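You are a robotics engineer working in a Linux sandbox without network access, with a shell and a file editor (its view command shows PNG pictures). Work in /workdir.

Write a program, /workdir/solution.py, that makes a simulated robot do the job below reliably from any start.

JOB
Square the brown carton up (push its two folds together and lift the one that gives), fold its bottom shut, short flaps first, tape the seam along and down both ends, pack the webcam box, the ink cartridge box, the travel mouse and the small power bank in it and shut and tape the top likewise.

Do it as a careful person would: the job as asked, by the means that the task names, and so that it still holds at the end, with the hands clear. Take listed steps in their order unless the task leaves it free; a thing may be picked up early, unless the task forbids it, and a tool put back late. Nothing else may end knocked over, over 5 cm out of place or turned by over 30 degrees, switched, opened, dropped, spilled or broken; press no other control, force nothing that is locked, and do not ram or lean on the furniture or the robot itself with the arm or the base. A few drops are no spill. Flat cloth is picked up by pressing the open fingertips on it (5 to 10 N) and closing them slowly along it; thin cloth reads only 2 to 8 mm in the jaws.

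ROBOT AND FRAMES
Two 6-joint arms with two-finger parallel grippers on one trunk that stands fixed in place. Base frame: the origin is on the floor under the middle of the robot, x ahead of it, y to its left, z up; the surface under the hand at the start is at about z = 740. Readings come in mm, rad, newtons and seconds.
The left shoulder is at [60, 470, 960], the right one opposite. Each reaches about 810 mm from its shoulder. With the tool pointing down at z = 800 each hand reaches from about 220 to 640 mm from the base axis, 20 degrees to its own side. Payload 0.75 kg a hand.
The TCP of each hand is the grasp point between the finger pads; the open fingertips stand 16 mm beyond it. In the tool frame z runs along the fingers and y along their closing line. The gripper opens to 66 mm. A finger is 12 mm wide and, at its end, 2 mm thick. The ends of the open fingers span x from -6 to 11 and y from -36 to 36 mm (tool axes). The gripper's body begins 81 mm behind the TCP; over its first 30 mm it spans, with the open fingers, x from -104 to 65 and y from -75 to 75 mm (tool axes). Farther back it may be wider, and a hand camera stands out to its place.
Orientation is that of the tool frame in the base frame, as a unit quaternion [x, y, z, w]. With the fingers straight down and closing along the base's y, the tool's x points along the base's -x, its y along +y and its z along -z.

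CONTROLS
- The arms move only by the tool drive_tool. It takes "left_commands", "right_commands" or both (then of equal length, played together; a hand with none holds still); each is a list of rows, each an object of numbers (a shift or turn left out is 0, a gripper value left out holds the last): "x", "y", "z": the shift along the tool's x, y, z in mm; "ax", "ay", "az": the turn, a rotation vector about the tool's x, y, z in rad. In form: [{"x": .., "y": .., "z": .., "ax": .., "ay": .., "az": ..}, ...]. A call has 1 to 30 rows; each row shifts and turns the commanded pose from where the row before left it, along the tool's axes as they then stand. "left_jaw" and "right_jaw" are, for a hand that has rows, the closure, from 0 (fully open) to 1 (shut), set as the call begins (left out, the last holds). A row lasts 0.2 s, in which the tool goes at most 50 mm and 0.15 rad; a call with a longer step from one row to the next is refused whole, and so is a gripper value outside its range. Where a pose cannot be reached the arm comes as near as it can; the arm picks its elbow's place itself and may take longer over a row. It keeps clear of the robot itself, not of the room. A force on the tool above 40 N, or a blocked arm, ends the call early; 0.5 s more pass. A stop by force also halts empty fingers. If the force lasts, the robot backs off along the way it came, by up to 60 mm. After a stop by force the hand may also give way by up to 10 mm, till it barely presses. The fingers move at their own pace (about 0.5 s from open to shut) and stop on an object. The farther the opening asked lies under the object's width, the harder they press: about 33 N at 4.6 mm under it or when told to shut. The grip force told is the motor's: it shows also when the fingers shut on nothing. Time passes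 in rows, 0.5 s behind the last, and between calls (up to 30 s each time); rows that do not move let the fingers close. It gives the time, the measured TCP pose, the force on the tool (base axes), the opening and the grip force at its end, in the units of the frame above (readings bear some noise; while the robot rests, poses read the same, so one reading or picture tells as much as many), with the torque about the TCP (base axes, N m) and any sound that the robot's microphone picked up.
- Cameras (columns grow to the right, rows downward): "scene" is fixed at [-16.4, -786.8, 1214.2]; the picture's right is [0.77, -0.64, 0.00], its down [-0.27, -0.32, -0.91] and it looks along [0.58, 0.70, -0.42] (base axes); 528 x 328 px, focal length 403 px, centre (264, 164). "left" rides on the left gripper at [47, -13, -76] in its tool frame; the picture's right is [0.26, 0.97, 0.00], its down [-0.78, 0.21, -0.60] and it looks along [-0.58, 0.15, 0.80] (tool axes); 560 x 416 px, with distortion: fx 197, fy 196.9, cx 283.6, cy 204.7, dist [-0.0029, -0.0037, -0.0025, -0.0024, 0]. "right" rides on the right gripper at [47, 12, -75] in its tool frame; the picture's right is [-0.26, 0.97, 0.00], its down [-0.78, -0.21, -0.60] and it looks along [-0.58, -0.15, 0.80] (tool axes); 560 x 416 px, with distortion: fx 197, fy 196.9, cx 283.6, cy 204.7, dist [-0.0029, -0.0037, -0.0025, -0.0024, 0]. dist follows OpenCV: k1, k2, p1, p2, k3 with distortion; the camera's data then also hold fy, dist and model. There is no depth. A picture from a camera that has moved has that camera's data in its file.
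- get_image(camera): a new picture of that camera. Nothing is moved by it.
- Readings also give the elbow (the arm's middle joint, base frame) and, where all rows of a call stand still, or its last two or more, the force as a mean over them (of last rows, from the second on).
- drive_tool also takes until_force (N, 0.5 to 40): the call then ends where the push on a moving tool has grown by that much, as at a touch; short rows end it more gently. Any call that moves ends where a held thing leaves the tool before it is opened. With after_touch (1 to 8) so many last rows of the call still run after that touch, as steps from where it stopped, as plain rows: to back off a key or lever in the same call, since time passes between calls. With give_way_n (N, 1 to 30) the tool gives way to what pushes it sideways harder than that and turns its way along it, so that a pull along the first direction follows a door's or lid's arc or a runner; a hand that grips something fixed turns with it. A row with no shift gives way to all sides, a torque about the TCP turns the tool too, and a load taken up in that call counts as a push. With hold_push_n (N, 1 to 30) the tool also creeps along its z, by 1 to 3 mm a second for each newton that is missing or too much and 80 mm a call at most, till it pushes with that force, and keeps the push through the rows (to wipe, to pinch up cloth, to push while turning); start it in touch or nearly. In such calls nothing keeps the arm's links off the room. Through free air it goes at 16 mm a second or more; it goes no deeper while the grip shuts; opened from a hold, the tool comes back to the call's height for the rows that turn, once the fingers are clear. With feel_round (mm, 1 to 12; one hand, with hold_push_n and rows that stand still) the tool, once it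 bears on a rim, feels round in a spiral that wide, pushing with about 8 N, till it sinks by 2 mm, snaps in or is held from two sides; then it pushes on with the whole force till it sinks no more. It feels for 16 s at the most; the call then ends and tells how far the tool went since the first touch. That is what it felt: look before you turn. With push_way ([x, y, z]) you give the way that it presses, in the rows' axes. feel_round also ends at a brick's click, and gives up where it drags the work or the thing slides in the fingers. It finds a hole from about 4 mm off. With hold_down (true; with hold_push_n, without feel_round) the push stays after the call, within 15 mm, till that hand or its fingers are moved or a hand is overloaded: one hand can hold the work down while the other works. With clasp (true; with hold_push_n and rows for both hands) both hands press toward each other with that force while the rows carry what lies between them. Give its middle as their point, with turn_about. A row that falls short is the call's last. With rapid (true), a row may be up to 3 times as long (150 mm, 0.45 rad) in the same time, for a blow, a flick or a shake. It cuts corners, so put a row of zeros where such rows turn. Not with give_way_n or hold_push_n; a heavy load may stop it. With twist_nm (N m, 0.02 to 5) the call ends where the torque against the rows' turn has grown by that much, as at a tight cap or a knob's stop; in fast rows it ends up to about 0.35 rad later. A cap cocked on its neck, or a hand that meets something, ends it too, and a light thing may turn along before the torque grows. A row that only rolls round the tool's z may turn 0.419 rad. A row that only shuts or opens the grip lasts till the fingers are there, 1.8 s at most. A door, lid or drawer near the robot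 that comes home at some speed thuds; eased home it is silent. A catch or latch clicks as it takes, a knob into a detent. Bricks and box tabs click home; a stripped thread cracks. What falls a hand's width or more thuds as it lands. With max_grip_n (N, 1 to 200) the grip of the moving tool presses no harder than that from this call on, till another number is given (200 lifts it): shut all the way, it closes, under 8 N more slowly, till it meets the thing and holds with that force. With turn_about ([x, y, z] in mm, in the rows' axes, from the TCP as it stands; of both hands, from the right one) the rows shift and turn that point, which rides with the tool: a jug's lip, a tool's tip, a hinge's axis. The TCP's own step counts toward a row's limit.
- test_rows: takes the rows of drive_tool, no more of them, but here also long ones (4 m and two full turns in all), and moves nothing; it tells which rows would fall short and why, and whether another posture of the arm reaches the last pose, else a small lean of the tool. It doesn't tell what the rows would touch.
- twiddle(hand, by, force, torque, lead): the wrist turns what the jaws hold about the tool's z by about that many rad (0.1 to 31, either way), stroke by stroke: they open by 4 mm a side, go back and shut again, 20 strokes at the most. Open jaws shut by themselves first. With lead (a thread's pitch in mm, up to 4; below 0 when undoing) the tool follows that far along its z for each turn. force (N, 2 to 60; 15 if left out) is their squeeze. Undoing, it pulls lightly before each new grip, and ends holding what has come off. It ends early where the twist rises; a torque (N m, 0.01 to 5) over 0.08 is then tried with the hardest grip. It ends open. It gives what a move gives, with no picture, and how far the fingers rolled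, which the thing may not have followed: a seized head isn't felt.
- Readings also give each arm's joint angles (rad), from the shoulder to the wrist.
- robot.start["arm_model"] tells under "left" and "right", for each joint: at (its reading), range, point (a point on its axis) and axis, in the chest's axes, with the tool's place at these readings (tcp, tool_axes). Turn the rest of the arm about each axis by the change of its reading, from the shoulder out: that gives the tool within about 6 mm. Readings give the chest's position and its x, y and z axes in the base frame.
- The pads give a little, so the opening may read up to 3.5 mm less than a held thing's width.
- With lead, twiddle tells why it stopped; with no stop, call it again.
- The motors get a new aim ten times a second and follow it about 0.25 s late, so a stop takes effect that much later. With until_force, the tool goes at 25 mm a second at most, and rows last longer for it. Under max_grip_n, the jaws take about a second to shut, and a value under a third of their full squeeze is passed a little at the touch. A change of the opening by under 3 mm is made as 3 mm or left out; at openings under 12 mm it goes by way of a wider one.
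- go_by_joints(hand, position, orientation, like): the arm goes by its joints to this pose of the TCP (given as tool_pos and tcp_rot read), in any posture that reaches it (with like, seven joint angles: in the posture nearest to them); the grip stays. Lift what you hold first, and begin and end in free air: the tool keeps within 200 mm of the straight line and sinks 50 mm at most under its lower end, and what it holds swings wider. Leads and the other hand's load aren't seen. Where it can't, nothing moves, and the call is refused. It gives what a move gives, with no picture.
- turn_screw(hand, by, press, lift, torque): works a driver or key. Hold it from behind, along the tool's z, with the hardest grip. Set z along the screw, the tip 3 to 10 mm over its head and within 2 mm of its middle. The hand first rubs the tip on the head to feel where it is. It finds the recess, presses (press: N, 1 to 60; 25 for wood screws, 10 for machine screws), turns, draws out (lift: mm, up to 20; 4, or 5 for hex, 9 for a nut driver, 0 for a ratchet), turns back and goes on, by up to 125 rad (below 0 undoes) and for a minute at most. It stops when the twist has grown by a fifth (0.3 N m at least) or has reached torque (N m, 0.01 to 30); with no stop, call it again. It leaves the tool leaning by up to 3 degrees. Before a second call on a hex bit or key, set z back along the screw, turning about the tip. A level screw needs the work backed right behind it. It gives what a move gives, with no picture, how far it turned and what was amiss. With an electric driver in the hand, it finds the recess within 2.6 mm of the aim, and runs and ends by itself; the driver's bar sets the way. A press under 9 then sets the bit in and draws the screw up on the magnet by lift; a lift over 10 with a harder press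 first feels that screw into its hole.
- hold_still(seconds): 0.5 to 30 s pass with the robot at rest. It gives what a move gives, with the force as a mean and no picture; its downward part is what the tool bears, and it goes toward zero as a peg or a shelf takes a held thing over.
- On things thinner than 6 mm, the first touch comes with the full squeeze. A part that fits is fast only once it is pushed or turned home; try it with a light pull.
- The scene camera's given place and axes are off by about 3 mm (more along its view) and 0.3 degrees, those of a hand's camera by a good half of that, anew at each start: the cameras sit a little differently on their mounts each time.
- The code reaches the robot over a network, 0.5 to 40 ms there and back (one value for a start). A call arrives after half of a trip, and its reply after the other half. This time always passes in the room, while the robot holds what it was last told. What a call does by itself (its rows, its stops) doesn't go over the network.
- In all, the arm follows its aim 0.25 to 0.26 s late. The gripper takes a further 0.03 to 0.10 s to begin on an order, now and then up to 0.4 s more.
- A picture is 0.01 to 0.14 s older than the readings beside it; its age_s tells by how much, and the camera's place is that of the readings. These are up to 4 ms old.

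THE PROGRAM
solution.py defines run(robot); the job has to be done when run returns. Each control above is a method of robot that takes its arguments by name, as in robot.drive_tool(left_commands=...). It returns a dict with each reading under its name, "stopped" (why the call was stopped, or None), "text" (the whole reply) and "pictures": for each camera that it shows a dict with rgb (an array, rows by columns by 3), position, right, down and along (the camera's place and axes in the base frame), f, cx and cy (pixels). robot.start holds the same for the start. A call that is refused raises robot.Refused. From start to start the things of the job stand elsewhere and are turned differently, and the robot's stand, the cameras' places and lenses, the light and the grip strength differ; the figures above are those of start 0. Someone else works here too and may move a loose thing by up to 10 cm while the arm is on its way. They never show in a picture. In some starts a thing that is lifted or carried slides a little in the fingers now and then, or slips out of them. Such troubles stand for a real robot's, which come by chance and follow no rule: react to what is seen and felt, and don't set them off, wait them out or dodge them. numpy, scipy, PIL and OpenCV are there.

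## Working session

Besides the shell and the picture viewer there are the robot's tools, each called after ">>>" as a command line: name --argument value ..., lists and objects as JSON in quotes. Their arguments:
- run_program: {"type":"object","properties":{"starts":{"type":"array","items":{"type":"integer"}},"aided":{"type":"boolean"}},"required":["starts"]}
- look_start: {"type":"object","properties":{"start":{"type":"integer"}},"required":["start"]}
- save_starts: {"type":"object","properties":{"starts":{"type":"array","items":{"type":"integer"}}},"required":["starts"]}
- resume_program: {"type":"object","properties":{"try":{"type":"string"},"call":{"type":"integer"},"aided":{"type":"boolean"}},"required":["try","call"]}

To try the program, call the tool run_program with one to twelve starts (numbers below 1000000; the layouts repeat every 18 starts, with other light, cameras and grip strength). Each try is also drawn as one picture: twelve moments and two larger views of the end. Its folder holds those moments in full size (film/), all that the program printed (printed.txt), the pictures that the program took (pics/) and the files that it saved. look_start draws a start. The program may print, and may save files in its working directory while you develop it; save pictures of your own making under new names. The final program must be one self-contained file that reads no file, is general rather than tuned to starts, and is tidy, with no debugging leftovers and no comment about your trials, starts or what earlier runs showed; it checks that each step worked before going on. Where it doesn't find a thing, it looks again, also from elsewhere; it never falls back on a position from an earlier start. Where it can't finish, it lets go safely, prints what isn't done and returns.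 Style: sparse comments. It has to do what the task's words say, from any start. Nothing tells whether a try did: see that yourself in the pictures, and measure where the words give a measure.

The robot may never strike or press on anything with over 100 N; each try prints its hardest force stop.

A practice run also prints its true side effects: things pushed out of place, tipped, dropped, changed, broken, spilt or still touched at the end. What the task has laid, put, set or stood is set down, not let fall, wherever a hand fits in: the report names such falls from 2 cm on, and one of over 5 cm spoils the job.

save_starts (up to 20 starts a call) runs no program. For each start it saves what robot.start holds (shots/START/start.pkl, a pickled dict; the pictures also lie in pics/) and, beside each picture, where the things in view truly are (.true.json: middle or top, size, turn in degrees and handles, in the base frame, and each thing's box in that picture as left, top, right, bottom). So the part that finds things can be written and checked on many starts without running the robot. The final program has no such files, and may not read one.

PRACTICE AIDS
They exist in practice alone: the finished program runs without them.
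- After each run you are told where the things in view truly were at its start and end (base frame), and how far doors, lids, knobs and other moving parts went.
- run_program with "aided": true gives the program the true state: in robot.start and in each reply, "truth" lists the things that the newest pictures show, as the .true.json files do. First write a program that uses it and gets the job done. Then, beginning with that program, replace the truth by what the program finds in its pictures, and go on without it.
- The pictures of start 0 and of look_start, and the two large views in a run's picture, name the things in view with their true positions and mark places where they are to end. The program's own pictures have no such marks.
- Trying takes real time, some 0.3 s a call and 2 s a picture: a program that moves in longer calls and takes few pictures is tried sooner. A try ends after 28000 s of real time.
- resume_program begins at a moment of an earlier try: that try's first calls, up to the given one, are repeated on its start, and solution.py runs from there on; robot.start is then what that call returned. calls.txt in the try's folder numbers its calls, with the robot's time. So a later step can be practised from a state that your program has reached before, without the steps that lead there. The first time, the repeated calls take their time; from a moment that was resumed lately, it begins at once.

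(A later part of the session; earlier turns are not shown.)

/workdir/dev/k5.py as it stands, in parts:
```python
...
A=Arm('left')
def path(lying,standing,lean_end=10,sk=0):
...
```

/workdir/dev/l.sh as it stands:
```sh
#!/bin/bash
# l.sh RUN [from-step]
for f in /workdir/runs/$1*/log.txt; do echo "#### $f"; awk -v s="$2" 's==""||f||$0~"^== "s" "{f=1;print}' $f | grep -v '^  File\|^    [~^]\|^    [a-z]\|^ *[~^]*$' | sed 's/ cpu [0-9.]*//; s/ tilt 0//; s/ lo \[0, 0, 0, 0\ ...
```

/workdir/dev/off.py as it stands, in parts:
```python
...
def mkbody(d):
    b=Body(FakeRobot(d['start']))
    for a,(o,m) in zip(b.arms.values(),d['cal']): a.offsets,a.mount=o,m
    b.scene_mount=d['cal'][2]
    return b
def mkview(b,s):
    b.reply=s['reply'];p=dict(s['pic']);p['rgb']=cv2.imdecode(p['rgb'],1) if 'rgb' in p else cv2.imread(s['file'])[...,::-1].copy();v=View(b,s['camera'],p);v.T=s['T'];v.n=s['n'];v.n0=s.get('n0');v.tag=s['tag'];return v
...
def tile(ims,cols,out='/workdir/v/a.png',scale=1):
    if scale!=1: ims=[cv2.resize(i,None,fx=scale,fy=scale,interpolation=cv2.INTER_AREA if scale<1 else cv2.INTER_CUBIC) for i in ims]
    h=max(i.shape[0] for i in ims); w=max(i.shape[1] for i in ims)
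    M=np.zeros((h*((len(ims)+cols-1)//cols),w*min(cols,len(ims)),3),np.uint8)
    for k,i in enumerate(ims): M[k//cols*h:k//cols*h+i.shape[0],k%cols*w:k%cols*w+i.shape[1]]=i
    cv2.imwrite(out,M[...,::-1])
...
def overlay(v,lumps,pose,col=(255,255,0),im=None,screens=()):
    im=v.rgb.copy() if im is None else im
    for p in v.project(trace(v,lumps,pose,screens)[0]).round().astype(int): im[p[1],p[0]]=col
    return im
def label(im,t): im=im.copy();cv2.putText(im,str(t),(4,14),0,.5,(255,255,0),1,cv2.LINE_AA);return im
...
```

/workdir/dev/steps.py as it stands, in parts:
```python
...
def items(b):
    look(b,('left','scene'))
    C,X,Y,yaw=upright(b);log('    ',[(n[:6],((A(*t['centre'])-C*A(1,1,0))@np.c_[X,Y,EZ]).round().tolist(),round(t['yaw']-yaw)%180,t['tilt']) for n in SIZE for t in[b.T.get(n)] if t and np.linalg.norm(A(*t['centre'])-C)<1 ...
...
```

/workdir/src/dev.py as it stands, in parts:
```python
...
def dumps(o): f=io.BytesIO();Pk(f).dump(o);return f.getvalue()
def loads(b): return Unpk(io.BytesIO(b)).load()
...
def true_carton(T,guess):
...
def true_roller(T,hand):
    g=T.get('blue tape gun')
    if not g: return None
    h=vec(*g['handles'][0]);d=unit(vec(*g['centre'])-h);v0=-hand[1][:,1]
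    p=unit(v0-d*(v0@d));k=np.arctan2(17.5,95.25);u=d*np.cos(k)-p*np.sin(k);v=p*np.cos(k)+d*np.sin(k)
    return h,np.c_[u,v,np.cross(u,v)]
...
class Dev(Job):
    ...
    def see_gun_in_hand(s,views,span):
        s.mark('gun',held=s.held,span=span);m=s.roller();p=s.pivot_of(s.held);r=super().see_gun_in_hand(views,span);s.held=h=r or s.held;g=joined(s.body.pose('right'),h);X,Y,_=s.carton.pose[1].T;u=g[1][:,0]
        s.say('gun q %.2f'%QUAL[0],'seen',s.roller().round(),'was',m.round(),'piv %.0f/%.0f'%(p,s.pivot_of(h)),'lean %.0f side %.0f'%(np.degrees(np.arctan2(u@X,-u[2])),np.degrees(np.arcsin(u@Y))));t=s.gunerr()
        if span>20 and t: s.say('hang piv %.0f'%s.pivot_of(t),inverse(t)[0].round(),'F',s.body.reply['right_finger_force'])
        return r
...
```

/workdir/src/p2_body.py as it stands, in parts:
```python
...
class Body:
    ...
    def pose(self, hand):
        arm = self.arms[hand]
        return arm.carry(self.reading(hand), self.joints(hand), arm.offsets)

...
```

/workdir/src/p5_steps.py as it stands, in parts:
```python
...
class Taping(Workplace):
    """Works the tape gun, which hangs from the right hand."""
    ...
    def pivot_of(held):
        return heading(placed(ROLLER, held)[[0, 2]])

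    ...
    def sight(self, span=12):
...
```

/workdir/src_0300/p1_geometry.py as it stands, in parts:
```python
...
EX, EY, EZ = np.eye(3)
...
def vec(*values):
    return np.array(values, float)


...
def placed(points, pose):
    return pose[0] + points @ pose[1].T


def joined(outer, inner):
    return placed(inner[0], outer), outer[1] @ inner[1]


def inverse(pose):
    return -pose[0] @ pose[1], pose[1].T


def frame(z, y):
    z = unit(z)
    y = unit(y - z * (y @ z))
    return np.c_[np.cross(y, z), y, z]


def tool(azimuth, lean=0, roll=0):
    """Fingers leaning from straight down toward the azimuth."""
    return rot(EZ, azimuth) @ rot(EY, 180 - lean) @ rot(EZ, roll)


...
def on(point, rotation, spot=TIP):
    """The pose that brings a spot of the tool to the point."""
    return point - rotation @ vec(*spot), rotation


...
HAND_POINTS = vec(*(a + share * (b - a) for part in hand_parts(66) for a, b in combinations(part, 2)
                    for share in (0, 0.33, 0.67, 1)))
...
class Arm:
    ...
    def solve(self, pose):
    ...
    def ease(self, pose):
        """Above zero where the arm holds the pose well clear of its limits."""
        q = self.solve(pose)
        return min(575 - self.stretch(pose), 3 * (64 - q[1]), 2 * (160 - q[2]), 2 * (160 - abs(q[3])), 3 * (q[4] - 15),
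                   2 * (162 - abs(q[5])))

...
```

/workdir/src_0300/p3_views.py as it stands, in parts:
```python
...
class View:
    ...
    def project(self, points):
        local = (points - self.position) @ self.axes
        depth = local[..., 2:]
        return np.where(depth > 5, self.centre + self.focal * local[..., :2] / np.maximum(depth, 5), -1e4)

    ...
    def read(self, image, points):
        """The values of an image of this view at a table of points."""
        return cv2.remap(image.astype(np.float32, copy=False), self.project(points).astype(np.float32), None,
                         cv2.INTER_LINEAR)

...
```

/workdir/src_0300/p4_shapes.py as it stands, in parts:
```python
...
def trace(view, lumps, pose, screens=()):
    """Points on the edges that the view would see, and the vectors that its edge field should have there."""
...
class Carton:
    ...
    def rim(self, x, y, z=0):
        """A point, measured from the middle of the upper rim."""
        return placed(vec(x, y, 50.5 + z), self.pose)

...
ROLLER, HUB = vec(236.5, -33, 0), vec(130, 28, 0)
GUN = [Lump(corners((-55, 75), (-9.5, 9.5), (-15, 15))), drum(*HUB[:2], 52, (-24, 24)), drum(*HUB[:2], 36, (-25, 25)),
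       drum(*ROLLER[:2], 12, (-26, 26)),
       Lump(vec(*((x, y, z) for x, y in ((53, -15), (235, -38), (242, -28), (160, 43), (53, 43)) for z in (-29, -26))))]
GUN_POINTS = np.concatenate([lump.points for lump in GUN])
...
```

```bash
cd /workdir; cat dev/off.py; cat dev/i9.py; sed -n 1,151p src/p3_views.py | head -80
```

```text
import glob,pickle,sys,time,os
for f in sorted(glob.glob('/workdir/src/p[0-9]*.py')): exec(compile(open(f).read(),f,'exec'))
exec(compile(open('/workdir/src/dev.py').read(),'dev.py','exec'))
log=print
class FakeRobot:
    def __init__(s,start): s.start=start
def mkbody(d):
    b=Body(FakeRobot(d['start']))
    for a,(o,m) in zip(b.arms.values(),d['cal']): a.offsets,a.mount=o,m
    b.scene_mount=d['cal'][2]
    return b
def mkview(b,s):
    b.reply=s['reply'];p=dict(s['pic']);p['rgb']=cv2.imdecode(p['rgb'],1) if 'rgb' in p else cv2.imread(s['file'])[...,::-1].copy();v=View(b,s['camera'],p);v.T=s['T'];v.n=s['n'];v.n0=s.get('n0');v.tag=s['tag'];return v
def load(run,lo=0,hi=9999,tag=None):
    f=glob.glob('/workdir/runs/%s/data.pkl'%run)[0];d=loads(open(f,'rb').read());b=mkbody(d);b.dir=os.path.dirname(f);b.marks=d.get('marks');b.gains=d.get('gains',b.gains)
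    F=sorted(glob.glob(b.dir+'/pics/*.png'),key=lambda f:int(os.path.basename(f).split('_')[0]))
    for s,f in zip(d['shots'][::-1],F[::-1]): s['file']=f
    return b,[mkview(b,s) for s in d['shots'] if lo<=s['n']<=hi and tag in(None,s['tag'])],d['T']
def tile(ims,cols,out='/workdir/v/a.png',scale=1):
    if scale!=1: ims=[cv2.resize(i,None,fx=scale,fy=scale,interpolation=cv2.INTER_AREA if scale<1 else cv2.INTER_CUBIC) for i in ims]
    h=max(i.shape[0] for i in ims); w=max(i.shape[1] for i in ims)
    M=np.zeros((h*((len(ims)+cols-1)//cols),w*min(cols,len(ims)),3),np.uint8)
    for k,i in enumerate(ims): M[k//cols*h:k//cols*h+i.shape[0],k%cols*w:k%cols*w+i.shape[1]]=i
    cv2.imwrite(out,M[...,::-1])
def line(im,v,P,col=(255,255,0),closed=True,S=1):
    p=v.project(np.asarray(P,float))
    if (p>-9000).all(): cv2.polylines(im,[(((p+.5)*S-.5)*16).round().astype(np.int32)],closed,col,1,cv2.LINE_AA,4)
def drawbox(im,v,t,col=(255,255,0),S=1):
    h=vec(*t['size'])/2;R=rot(EZ,t['yaw']);c=vec(*t['centre'])
    for z in(-1,1): line(im,v,c+vec((-1,-1,z),(1,-1,z),(1,1,z),(-1,1,z))*h@R.T,col,S=S)

def overlay(v,lumps,pose,col=(255,255,0),im=None,screens=()):
    im=v.rgb.copy() if im is None else im
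    for p in v.project(trace(v,lumps,pose,screens)[0]).round().astype(int): im[p[1],p[0]]=col
    return im
def label(im,t): im=im.copy();cv2.putText(im,str(t),(4,14),0,.5,(255,255,0),1,cv2.LINE_AA);return im
def marks(run,what):
    b,V,T=load(run)
    for m in b.marks:
        if m['what'] in what.split():
            W=[v for v in V if m['n0']<v.n<=m['n']]
            if W: yield b,m,W,W[-1].T
def true_item(T,item):
    t=T.get(item.name)
    return t and replace(item,pose=(vec(*t['centre'][:2],740),rot(EZ,t['yaw']+90*(t['size'][0]<t['size'][1]))))
exec(open('/workdir/dev/off.py').read())
D=pickle.load(open('/workdir/v/inhand.pkl','rb'));j=Taping.__new__(Taping);E=[];last=None
class B:
    def pose(s,h): return s.h
    def opening(s,h): return 22
j.body=B()
for r,W,h,g,c in D:
    if len(W)==3 or W[0].openings['right']>22.4: continue
    z=placed(placed(ROLLER,g),inverse(c.pose))[2]-50.5
    if z>52: j.held=j.in_hand(40)
    j.body.h=h;j.carton=c;j.held=j.see_gun_in_hand(W);e=(placed(ROLLER,joined(h,j.held))-placed(ROLLER,g))@g[1];E.append(np.r_[e,QUAL[0],int(r)])
E=np.array(E);print('mean',E[:,:3].mean(0),'sd',E[:,:3].std(0),'q min %.2f'%E[:,3].min())
for r in np.unique(E[:,4]): print(r,E[E[:,4]==r,2].round().astype(int),E[E[:,4]==r,0].round().astype(int))


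# ---------------------------------------------------------------- pictures

class View:
    """A picture without distortion, with its camera's calibrated pose."""

    def __init__(self, body, camera, picture):
        self.camera = camera
        self.focal = vec(picture['f'], picture.get('fy', picture['f']))
        self.centre = vec(picture['cx'], picture['cy']) - 0.5
        lens = np.r_[np.c_[np.diag(self.focal), self.centre], [EZ]]
        self.rgb = cv2.undistort(np.maximum(picture['rgb'], 1), lens, vec(*picture.get('dist', [0] * 5)))
        self.given = vec(*picture['position']), frame(vec(*picture['along']), vec(*picture['down']))
        self.joints = {hand: body.joints(hand) for hand in HANDS}
        self.openings = {hand: body.opening(hand) for hand in HANDS}
        self.gain = body.gains[camera]
        self.place(body)
        self.clear = self.unhidden(body)
        self.blurred = {}

    def place(self, body):
        pose, mount = self.given, body.scene_mount
        if self.camera in HANDS:
            arm = body.arms[self.camera]
            pose, mount = arm.carry(pose, self.joints[self.camera], arm.offsets), arm.mount
        self.position, self.axes = pose[0] + pose[1] @ mount[:3], pose[1] @ rot(mount[3:])

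    def project(self, points):
        local = (points - self.position) @ self.axes
        depth = local[..., 2:]
        return np.where(depth > 5, self.centre + self.focal * local[..., :2] / np.maximum(depth, 5), -1e4)

    def rays(self, pixels):
        flat = (pixels - self.centre) / self.focal
        return unit(np.c_[flat, np.ones(len(flat))] @ self.axes.T)

    def outline(self, points):
        """The outline of a convex lump, cut off in front of the camera."""
        depth = (points - self.position) @ self.axes[:, 2] - 10
        cuts = [a + (b - a) * da / (da - db) for (a, da), (b, db) in combinations(zip(points, depth), 2)
                if da * db < 0] if depth.min() < 0 else []
        points = np.array(list(points[depth > 0]) + cuts)
        return cv2.convexHull(self.project(points).round().astype(np.int32)) if len(points) else None

    def unhidden(self, body):
        hidden = (self.rgb.max(axis=2) == 0).astype(np.uint8)
        for hand, arm in body.arms.items():
            _, points, pose = arm.chain(self.joints[hand] + arm.offsets)
            parts = [placed(part, pose) for part in hand_parts(self.openings[hand])]
            if hand == self.camera:
                parts = parts[:2]
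            else:
                link = corners((-32, 32), (-32, 32), (-32, 32))
                parts += [np.r_[points[1] + link, points[2] + link], np.r_[points[2] + link, points[3] + link]]
            for outline in map(self.outline, parts):
                if outline is not None:
                    cv2.fillConvexPoly(hidden, outline, 1)
        hidden[[0, -1]] = hidden[:, [0, -1]] = 1
        return cv2.dilate(hidden, np.ones((7, 7), np.uint8)) == 0

    def read(self, image, points):
        """The values of an image of this view at a table of points."""
        return cv2.remap(image.astype(np.float32, copy=False), self.project(points).astype(np.float32), None,
                         cv2.INTER_LINEAR)

    def shades(self):
        return np.log(cv2.GaussianBlur(self.rgb * self.gain, None, 0.8) + 6).astype(np.float32)

    def edges(self, blur):
        """Thin edges as vectors at twice their normal's angle, spread over some pixels."""
        if not self.blurred:
            channels = self.shades() @ vec((0.3, 0.5, 0.2), (1.5, 0, -1.5), (1, -2, 1)).T
            dy, dx = np.gradient(channels, axis=(0, 1))
            field = ((dx + 1j * dy) ** 2).sum(axis=2)
            power, across = np.abs(field).astype(np.float32), np.exp(0.5j * np.angle(field))
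            grid = np.dstack(np.meshgrid(*map(np.arange, power.shape[::-1])))
            beside = [cv2.remap(power, (grid + side * np.dstack([across.real, across.imag])).astype(np.float32), None,
                                cv2.INTER_LINEAR) for side in (1, -1)]
            field *= self.clear * (power >= np.maximum(*beside)) / (power + 0.022 ** 2)
```

```bash
cd /workdir; export OMP_NUM_THREADS=1 OPENBLAS_NUM_THREADS=1; cat > dev/m1.py <<'E'
# collect gun sightings of run 082 -> v/sight.pkl, and print errors
exec(open('/workdir/dev/off.py').read())
out=[]
for f in sorted(glob.glob('/workdir/runs/%s/data.pkl'%sys.argv[1])):
    run=f.split('/')[-2];d=loads(open(f,'rb').read());b=mkbody(d);b.gains=d['gains']
    F=sorted(glob.glob(os.path.dirname(f)+'/pics/*.png'),key=lambda f:int(os.path.basename(f).split('_')[0]))
    for s,f in zip(d['shots'][::-1],F[::-1]): s['file']=f
    S={s['n']:s for s in d['shots']}
    for m in d['marks']:
        if m['what']!='gun': continue
        sh=[S[m['n']-1],S[m['n']]];b.reply=sh[1]['reply'];h=b.pose('right');g=true_roller(sh[1]['T'],h)
        if g: out.append(dict(run=run,n=m['n'],shots=sh,cal=d['cal'],gains=d['gains'],start=d['start'],held=m['held'],span=m['span'],carton=m['carton'],true=true_carton(sh[1]['T'],m['carton']),h=h,g=g,tag=m['tag']))
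open('/workdir/v/sight.pkl','wb').write(dumps(out));print(len(out))
E
python dev/m1.py '082*'; cat > dev/m2.py <<'E'
exec(open('/workdir/dev/off.py').read())
D=loads(open('/workdir/v/sight.pkl','rb').read());ims=[]
for a in sys.argv[1:]:
    r,n=a.split(':');e=[e for e in D if e['run'].endswith('start'+r) and e['n']==int(n)][0];b=mkbody(e);b.gains=e['gains'];W=[mkview(b,s) for s in e['shots']]
    j=Taping.__new__(Taping);j.body=b;j.held=e['held'];j.carton=e['carton'];g=joined(e['h'],j.see_gun_in_hand(W,e['span']) or j.held)
    for v in W:
        im=overlay(v,GUN,g,(255,255,0),overlay(v,GUN,e['g'],(0,255,0)));c=v.project(placed(vec(140,0,0),e['g'])).astype(int)
        im=cv2.copyMakeBorder(im,200,200,200,200,0)[c[1]+110:c[1]+290,c[0]+100:c[0]+300];ims.append(label(im,a))
tile(ims,4,scale=2)
E
python dev/m2.py 57:382 57:417 60:715 60:729
```

```text
243Traceback (most recent call last):
  File "/workdir/dev/m2.py", line 8, in <module>
    im=cv2.copyMakeBorder(im,200,200,200,200,0)[c[1]+110:c[1]+290,c[0]+100:c[0]+300];ims.append(label(im,a))
                                                                                                ~~~~~^^^^^^
  File "<string>", line 36, in label
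cv2.error: OpenCV(4.12.0) :-1: error: (-5:Bad argument) in function 'putText'
> Overload resolution failed:
>  - Layout of the output array img is incompatible with cv::Mat
>  - Expected Ptr<cv::UMat> for argument 'img'
```

View /workdir/v/a.png

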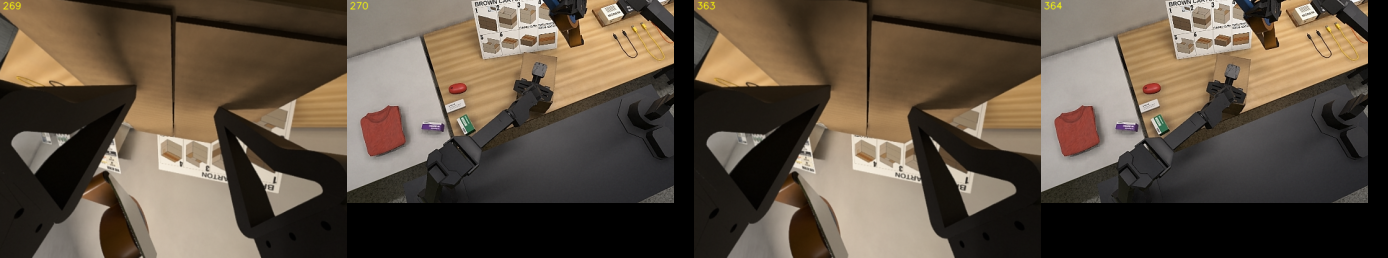

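```bash
cd /workdir; export OMP_NUM_THREADS=1 OPENBLAS_NUM_THREADS=1; sed -i 's/im=cv2.copyMakeBorder.*;ims.append/ims.append/; s/tile(ims,4,scale=2)/tile(ims,4,scale=0.8)/' dev/m2.py; python dev/m2.py 57:382 57:417 60:715 60:729
```

```text
(no output)
```

View /workdir/v/a.png

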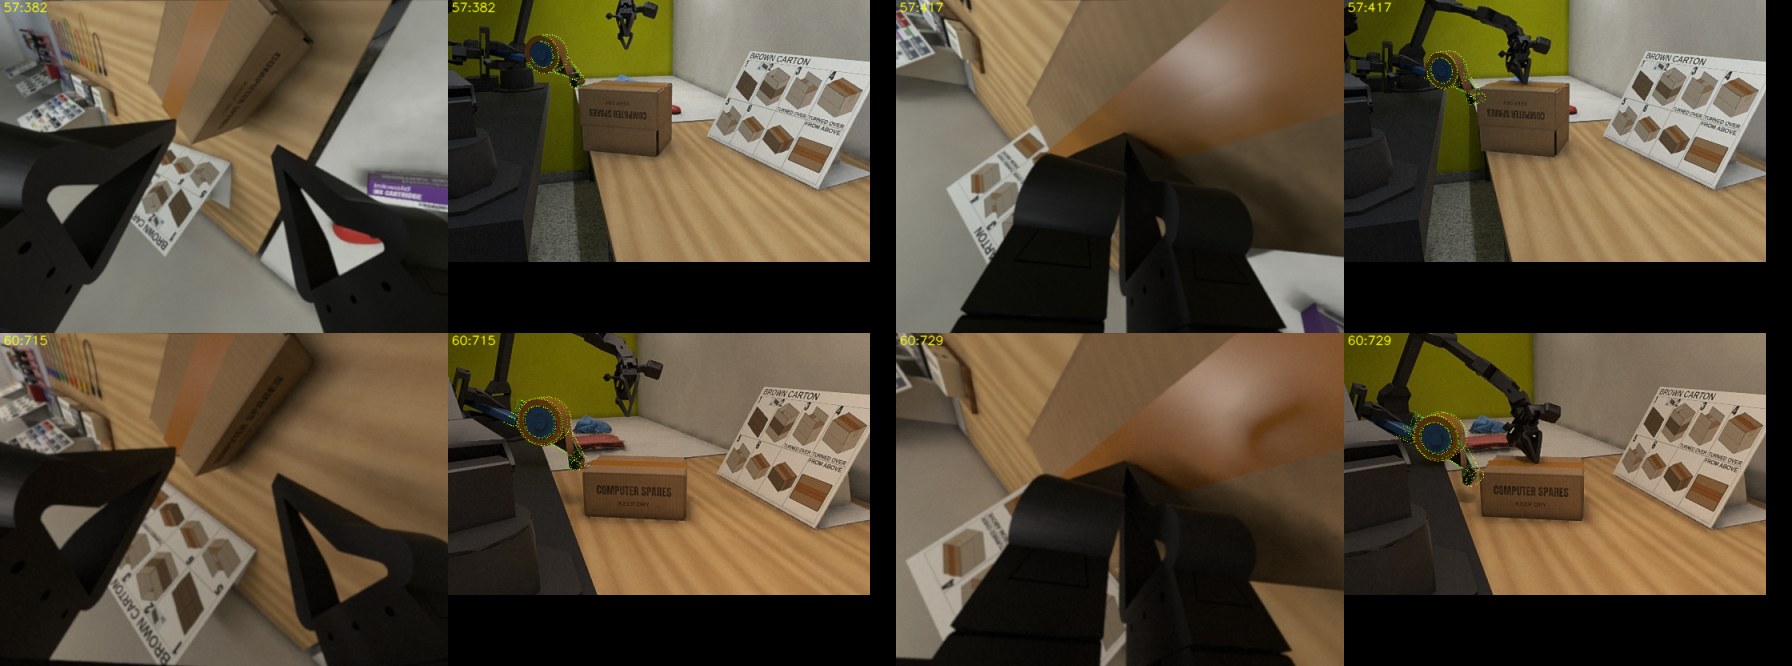

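```bash
cd /workdir; export OMP_NUM_THREADS=1 OPENBLAS_NUM_THREADS=1; cat > dev/m3.py <<'E'
exec(open('/workdir/dev/off.py').read())
D=loads(open('/workdir/v/sight.pkl','rb').read());R={}
for e in D:
    b=mkbody(e);b.gains=e['gains'];W=[mkview(b,s) for s in e['shots']]
    j=Taping.__new__(Taping);j.body=b;j.held=e['held'];j.carton=c=e['carton'];g=joined(e['h'],j.see_gun_in_hand(W,e['span']) or j.held)
    p=placed(placed(ROLLER,e['g']),inverse(c.pose))-50.5*EZ;err=(placed(ROLLER,g)-placed(ROLLER,e['g']))@c.pose[1]
    st='first' if e['span']>20 else 'far' if p[0]>125 else 'top97' if p[0]>70 else 'top40' if p[0]>5 else 'top-25' if p[0]>-110 else 'near1' if p[2]>-12 else 'near2'
    R.setdefault(st,[]).append(np.r_[err,[len(trace(v,GUN,e['g'])[0]) for v in W],int(e['run'][-2:])])
for k,v in R.items():
    v=np.array(v);print(k,len(v),'mean',v[:,:3].mean(0),'sd',v[:,:3].std(0),'pts',np.median(v[:,3:5],0),v[:,3:5].min(0),'\n    y',' '.join('%d:%.0f'%(x[5],x[1]) for x in v if abs(x[1])>5))
E
python dev/m3.py; cat > dev/m4.py <<'E'
exec(open('/workdir/dev/off.py').read())
D=loads(open('/workdir/v/sight.pkl','rb').read())
for r,n in(('57',382),('60',715),('66',714),('66',728)):
    e=[e for e in D if e['run'].endswith('start'+r) and e['n']==n][0];c=e['carton'];A=Arm('left');b=mkbody(e);b.reply=e['shots'][1]['reply']
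    G=placed(np.r_[GUN_POINTS],e['g']);H=placed(HAND_POINTS,e['h']);print(r,'hub',placed(placed(HUB,e['g']),inverse(c.pose))-50*EZ)
    for x,y,z,turn,lean,roll in((0,3,0,50,38,-90),(0,3,0,50,38,90),(0,3,0,65,38,90),(0,3,0,80,38,90),(20,3,0,65,38,90),(0,60,50,65,38,90),(20,160,100,65,38,90),(20,120,90,65,38,90)):
        p=on(c.rim(x,y,z),tool(c.yaw-turn,lean,roll));P=placed(HAND_POINTS,p);cam=placed(vec(47,-13,-76),p);ax=p[1]@frame(vec(-.58,.15,.8),vec(-.78,.21,-.6))
        px=[(lambda l:(284+197*l[0]/l[2],205+197*l[1]/l[2]))((placed(q,e['g'])-cam)@ax) for q in(HUB,ROLLER)]
        print('  ',(x,y,z,turn,roll),A.solve(p).round(),'ease %.0f'%A.ease(p),'gap %.0f'%KDTree(np.r_[G,H]).query(P)[0].min(),np.round(px).ravel(),'cam',(placed(cam,inverse(c.pose))-50*EZ).round())
E
python dev/m4.py
```

```text
first 30 mean [ 0.9 -2.2 -0.5] sd [3.  1.7 1.3] pts [232.  141.5] [201.   0.] 
    y 57:-6 60:-5
far 31 mean [ 0.5 -1.9 -0.8] sd [3.2 2.3 1.9] pts [194. 160.] [151.  29.] 
    y 57:-6 57:-6 57:-5 60:-6
top97 29 mean [-3.3 -1.7 -0.6] sd [4.1 2.3 2.2] pts [278. 159.] [265.   0.] 
    y 60:-5
top40 41 mean [ 1.3 -3.7 -0.3] sd [3.8 3.  2.4] pts [215. 139.] [124.   0.] 
    y 57:-5 57:-8 57:-8 57:-8 57:-8 57:-7 57:-5 60:-6 60:-10 60:-6 60:-9 60:-8 71:-6
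top-25 39 mean [ 2.2 -5.1 -1.9] sd [3.6 3.3 3. ] pts [295. 106.] [263.   0.] 
    y 56:-8 57:-7 57:-9 57:-11 57:-7 57:-9 57:-9 57:-5 57:-6 60:-5 60:-8 60:-8 63:-8 65:-6 65:-7 65:-7 65:-9 66:-7 66:-10 66:-6 69:-9 70:-6
near1 29 mean [ 4.2 -9.1  1.8] sd [7.7 9.2 1.5] pts [  0. 143.] [  0. 103.] 
    y 55:-6 55:6 57:-22 57:-25 57:-31 57:-22 57:-12 60:-26 60:-26 60:-12 63:-11 63:-11 65:-7 66:-6 70:-5 70:-5 71:-7
near2 44 mean [ 18.8 -25.7   9.4] sd [13.1 20.2  6.1] pts [  0. 137.] [ 0. 83.] 
    y 55:-9 55:-5 57:-22 57:-29 57:-48 57:-48 57:-23 57:-38 57:-46 57:-58 57:-20 57:-27 57:-49 57:-51 57:-25 57:-43 57:-33 57:-49 57:-25 57:-19 60:-38 60:-47 60:-44 60:-51 60:-57 60:-42 61:-6 63:-31 63:-17 65:-13 65:-16 66:-5 66:-6 66:-6 66:-6 70:-5 70:-9 71:23 71:-71
57 hub [-244.8   -1.8   85.2]
   (0, 3, 0, 50, -90) [52. 41. 61. 23. 46. 51.] ease 26 gap 66 [  105.   289. -2971.  1929.] cam [-64.  10.  81.]
   (0, 3, 0, 50, 90) [  52.   40.   62.   23.   45. -129.] ease 28 gap 35 [-29. 781.  98. 379.] cam [-9. 83. 65.]
   (0, 3, 0, 65, 90) [  49.   45.   53.   31.   57. -147.] ease 9 gap 46 [156. 561. 170. 352.] cam [12. 82. 65.]
   (0, 3, 0, 80, 90) [  47.   55.   35.   35.   74. -157.] ease -18 gap 68 [239. 464. 221. 328.] cam [32. 77. 65.]
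   (20, 3, 0, 65, 90) [  48.   51.   42.   30.   62. -144.] ease -9 gap 65 [144. 570. 160. 368.] cam [32. 82. 65.]
   (0, 60, 50, 65, 90) [  43.   39.   54.   32.   64. -149.] ease 11 gap 84 [206. 408. 213. 281.] cam [ 12. 139. 115.]
   (20, 160, 100, 65, 90) [  32.   41.   41.   33.   80. -153.] ease -11 gap 185 [246. 335. 248. 255.] cam [ 32. 239. 165.]
   (20, 120, 90, 65, 90) [  37.   42.   41.   32.   76. -150.] ease -10 gap 153 [228. 353. 232. 261.] cam [ 32. 199. 155.]
60 hub [-225.3    3.7   99.3]
   (0, 3, 0, 50, -90) [55. 39. 79. 29. 29. 45.] ease 43 gap 66 [  131.   268. -6405.  3414.] cam [-64.  10.  81.]
   (0, 3, 0, 50, 90) [  55.   39.   80.   29.   29. -134.] ease 42 gap 19 [-34. 886.  85. 375.] cam [-9. 83. 65.]
   (0, 3, 0, 65, 90) [  52.   42.   73.   38.   41. -155.] ease 13 gap 27 [164. 604. 160. 349.] cam [12. 82. 65.]
   (0, 3, 0, 80, 90) [  50.   47.   63.   40.   55. -168.] ease -12 gap 46 [249. 490. 213. 326.] cam [32. 77. 65.]
   (20, 3, 0, 65, 90) [  51.   46.   66.   36.   44. -153.] ease 18 gap 44 [151. 613. 150. 365.] cam [32. 82. 65.]
   (0, 60, 50, 65, 90) [  46.   34.   78.   38.   47. -158.] ease 7 gap 63 [217. 420. 206. 279.] cam [ 12. 139. 115.]
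   (20, 160, 100, 65, 90) [  34.   30.   74.   38.   60. -164.] ease -4 gap 166 [254. 337. 244. 253.] cam [ 32. 239. 165.]
   (20, 120, 90, 65, 90) [  39.   32.   73.   37.   56. -160.] ease 4 gap 132 [237. 357. 227. 260.] cam [ 32. 199. 155.]
66 hub [-219.7   -4.5  109.5]
   (0, 3, 0, 50, -90) [54. 39. 79. 30. 30. 44.] ease 44 gap 67 [  156.   270. -2190.  1504.] cam [-64.  10.  81.]
   (0, 3, 0, 50, 90) [  55.   39.   80.   30.   29. -135.] ease 42 gap 12 [ 16. 888.  97. 384.] cam [-9. 83. 65.]
   (0, 3, 0, 65, 90) [  52.   42.   74.   39.   41. -156.] ease 12 gap 25 [189. 611. 170. 356.] cam [12. 82. 65.]
   (0, 3, 0, 80, 90) [  49.   47.   63.   40.   55. -169.] ease -13 gap 43 [267. 496. 221. 330.] cam [32. 77. 65.]
   (20, 3, 0, 65, 90) [  51.   46.   67.   37.   44. -154.] ease 16 gap 43 [174. 619. 159. 371.] cam [32. 82. 65.]
   (0, 60, 50, 65, 90) [  46.   34.   78.   38.   47. -159.] ease 6 gap 60 [232. 423. 213. 283.] cam [ 12. 139. 115.]
   (20, 160, 100, 65, 90) [  34.   31.   74.   38.   60. -164.] ease -4 gap 165 [264. 339. 248. 256.] cam [ 32. 239. 165.]
   (20, 120, 90, 65, 90) [  38.   32.   73.   37.   57. -161.] ease 3 gap 130 [247. 359. 232. 263.] cam [ 32. 199. 155.]
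66 hub [-208.6   -1.6   71. ]
   (0, 3, 0, 50, -90) [55. 39. 79. 30. 29. 45.] ease 43 gap 58 [  72.  311. 1212. -314.] cam [-64.  10.  81.]
   (0, 3, 0, 50, 90) [  55.   39.   80.   30.   29. -135.] ease 41 gap 13 [ 36. 652. 101. 307.] cam [-9. 83. 65.]
   (0, 3, 0, 65, 90) [  52.   42.   74.   39.   41. -156.] ease 12 gap 13 [172. 508. 161. 298.] cam [12. 82. 65.]
   (0, 3, 0, 80, 90) [  49.   47.   64.   40.   55. -168.] ease -13 gap 38 [243. 434. 206. 285.] cam [32. 77. 65.]
   (20, 3, 0, 65, 90) [  51.   46.   67.   37.   44. -154.] ease 17 gap 32 [159. 520. 152. 314.] cam [32. 82. 65.]
   (0, 60, 50, 65, 90) [  46.   34.   78.   38.   47. -159.] ease 7 gap 69 [217. 373. 203. 251.] cam [ 12. 139. 115.]
   (20, 160, 100, 65, 90) [  34.   30.   74.   38.   60. -164.] ease -4 gap 177 [253. 312. 239. 236.] cam [ 32. 239. 165.]
   (20, 120, 90, 65, 90) [  39.   32.   73.   37.   56. -160.] ease 3 gap 142 [236. 327. 223. 240.] cam [ 32. 199. 155.]
```

```bash
cd /workdir; export OMP_NUM_THREADS=1 OPENBLAS_NUM_THREADS=1; cat > dev/m5.py <<'E'
exec(open('/workdir/dev/off.py').read())
D=loads(open('/workdir/v/sight.pkl','rb').read());prev=None;lastheld=None
for e in D:
    c=e['carton'];t=e['true'] or c
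    p=placed(placed(ROLLER,e['g']),inverse(t.pose))-50.5*EZ;tp=Taping.pivot_of(joined(inverse(e['h']),e['g']))
    if p[0]>-115: prev=tp;out=None;continue
    if out is None:
        lastheld=e['held'];out=[];print('\n',e['run'][-2:],e['n'],e['tag'],'piv top %.0f'%prev,end=' ')
    was=placed(placed(ROLLER,joined(e['h'],lastheld)),inverse(c.pose))-50.5*EZ
    if len(out)<3: print('| %.0f'%tp,(was-p).round().astype(int),end=' ')
    out.append(1)
E
python dev/m5.py
```

```text
 55 342 seal piv top 53 | 52 [ 3 -1  4] | 53 [5 0 9] 
 55 717 seal2 piv top 45 | 44 [-3  8  1] | 44 [4 6 9] 
 56 354 seal piv top 47 | 46 [ 6 -1  3] | 46 [ 9 -2  8] 
 57 382 seal piv top 50 | 49 [5 5 6] | 49 [ 5 -1  5] | 49 [ 5 -1  8] 
 57 535 seal piv top 45 | 44 [ 7 -5  3] | 44 [ 8 -2  5] | 43 [11  0 12] 
 57 686 seal piv top 45 | 44 [6 3 4] | 44 [8 1 4] | 43 [9 2 5] 
 57 836 seal piv top 47 | 46 [ 6 -4  2] | 46 [ 7 -6  7] | 46 [10 -7 12] 
 57 972 seal piv top 51 | 51 [ 1 -1  1] | 50 [4 2 7] 
 57 1338 seal2 piv top 47 | 47 [1 5 2] | 46 [4 3 7] 
 60 341 seal piv top 42 | 43 [5 2 0] | 42 [6 2 8] 
 60 715 seal2 piv top 52 | 51 [ 2 -1  8] | 52 [ 7 -7 18] | 52 [ 9 -4 18] 
 60 864 seal2 piv top 47 | 44 [1 3 2] | 44 [11  7 15] 
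 61 341 seal piv top 47 | 45 [4 4 2] | 44 [11  9 11] 
 61 692 seal2 piv top 46 | 46 [ 1  0 -1] | 44 [13  5 13] 
 63 379 seal piv top 47 | 48 [3 2 1] | 48 [6 4 7] 
 63 743 seal2 piv top 45 | 45 [ 3 -2  4] | 44 [6 2 7] 
 65 401 seal piv top 46 | 46 [4 2 1] | 46 [ 8 -3  8] 
 65 776 seal2 piv top 47 | 47 [ 2 -8  1] | 46 [ 8 -7 10] 
 66 323 seal piv top 50 | 48 [-4  4  1] | 48 [-1  8  5] 
 66 714 seal2 piv top 47 | 47 [-4 -2  1] | 46 [7 3 9] 
 66 830 seal2 piv top 46 | 45 [ 3 -4 -3] | 44 [12  0  5] 
 66 961 seal2 piv top 49 | 48 [ 3 -4  0] | 48 [ 7 -4  3] 
 68 387 seal piv top 42 | 40 [4 3 2] | 36 [12 15 20] 
 69 314 seal piv top 45 | 46 [0 3 2] | 46 [3 1 6] 
 69 681 seal2 piv top 48 | 48 [10 -6  0] | 48 [15 -6 10] 
 70 340 seal piv top 48 | 49 [2 3 2] | 48 [ 8  6 11] 
 70 705 seal2 piv top 45 | 44 [1 2 4] | 44 [ 9  3 11] 
 71 323 seal piv top 42 | 39 [ 5 14  2] | 30 [30 41 39] 
 71 724 seal2 piv top 41 | 40 [2 2 0] | 40 [13  0 17] 
```

```bash
cd /workdir; export OMP_NUM_THREADS=1 OPENBLAS_NUM_THREADS=1; cat dev/faces.py; python dev/faces.py 082_start66:752,872,1000 082_start55:753 082_start56:391 082_start61:729; dev/l.sh 082_start66 seal2 | grep -v '^ b ' | awk '$1>=820 && $1<=860' | cut -c1-170
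```

```text
exec(open('/workdir/dev/off.py').read())
"faces.py RUN[:n,n] ...  unfolded far wall/top/near wall from each view at tape marks (or at calls n)"
def faces(c):
    y=np.arange(-80,81,1.)
    g=lambda P:placed(P,c.pose)+50.5*EZ
    far=np.array([[(113,b,z) for z in np.arange(-101,0,1.)] for b in y]);top=np.array([[(x,b,3) for x in np.arange(112,-112,-1.)] for b in y]);near=np.array([[(-113,b,z) for z in np.arange(0,-101,-1.)] for b in y])
    return [(g(P),c.pose[1]@n) for P,n in((far,EX),(top,EZ),(near,-EX))]
def strip(v,c):
    out=[]
    for P,n in faces(c):
        ok=unit(v.position-P[80,50])@n>0.08
        out.append(v.read(v.rgb,P)*ok*(0.5+0.5*v.read(v.clear,P))[...,None])
    return np.clip(255*(np.concatenate(out,axis=1)*v.gain/200)**0.7,0,255).astype(np.uint8)
if __name__=='__main__':
  ims=[]
  for a in sys.argv[1:]:
    run=a.split(':')[0];M=load(run,0,0)[0].marks
    for n in (map(int,a.split(':')[1].split(',')) if ':' in a else [m['n'] for m in M if m['what']=='tape']):
        m=min(M,key=lambda m:abs(m['n']-n));b,V,T=load(run,n-2,n)
        ims+=[label(strip(v,m['carton']),'%s %d %s'%(run[-2:],v.n,v.camera[0])) for v in V]
  tile(ims,3)
 820 1056s gun q 0.51 seen [42. -5. 11.] was [42. 4. 10.] piv 48/46 lean 2 side 1  err true [40. -5. 12.] box [-4. 1.] 0.3
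 821 1058s roll [-39,12,0,[0,-15]] rip [-26. 2. 11.] op 21.6
 823 1058s gun q 0.60 seen [-26. -5. 7.] was [-27. 1. 11.] piv 46/44 lean 2 side -2  err true [-28. 2. 12.] box [-3. 2.] 0.8
 824 1060s roll [-100,12,0,[0,-15]] rip [-88. -1. 7.] op 21.6
 825 1061s roll [-117.0,12,0,[0,-15]] rip [-116. -8. -1.] op 21.6
 830 1068s gun q 0.52 seen [-152. 2. 7.] was [-148. 1. 4.] piv 44/45 lean 64 side 5  err true [-151. 4. 7.] box [-1. -1.] -0.2
 837 1077s roll [-124,-14,64,[6.0,0.0]] rip [-118. -5. -20.] op 22.1  err true [-124. -8. -26.] box [-3. -0.] 0.3
 839 1078s roll [-124,-26.0,64,[6.0,0.0]] - [-117. -2. -23.] op 22.1  err true [-124. -6. -29.] box [-3. -0.] 0.3
 844 1080s gun q 0.46 seen [-141. -7. -26.] was [-141. -0. -26.] piv 45/43 lean 64 side 1  err true [-149. -2. -33.] box [-3. 0.] -0.0
 846 1083s roll [-124,-28,64,[7.0,0.0]] rip [-116. -3. -34.] op 22.1  err true [-124. 0. -42.] box [-3. 0.] -0.0
 848 1084s roll [-124,-38.0,64,[7.0,0.0]] - [-115. 0. -37.] op 22.4  err true [-123. 3. -45.] box [-3. 0.] -0.0
 859 1108s SETBACK stopped in row 10 (right hand): the held thing left the tool; the commanded pose @ shut:1832 seal:2031 seal:1774 return_gun:1758
```

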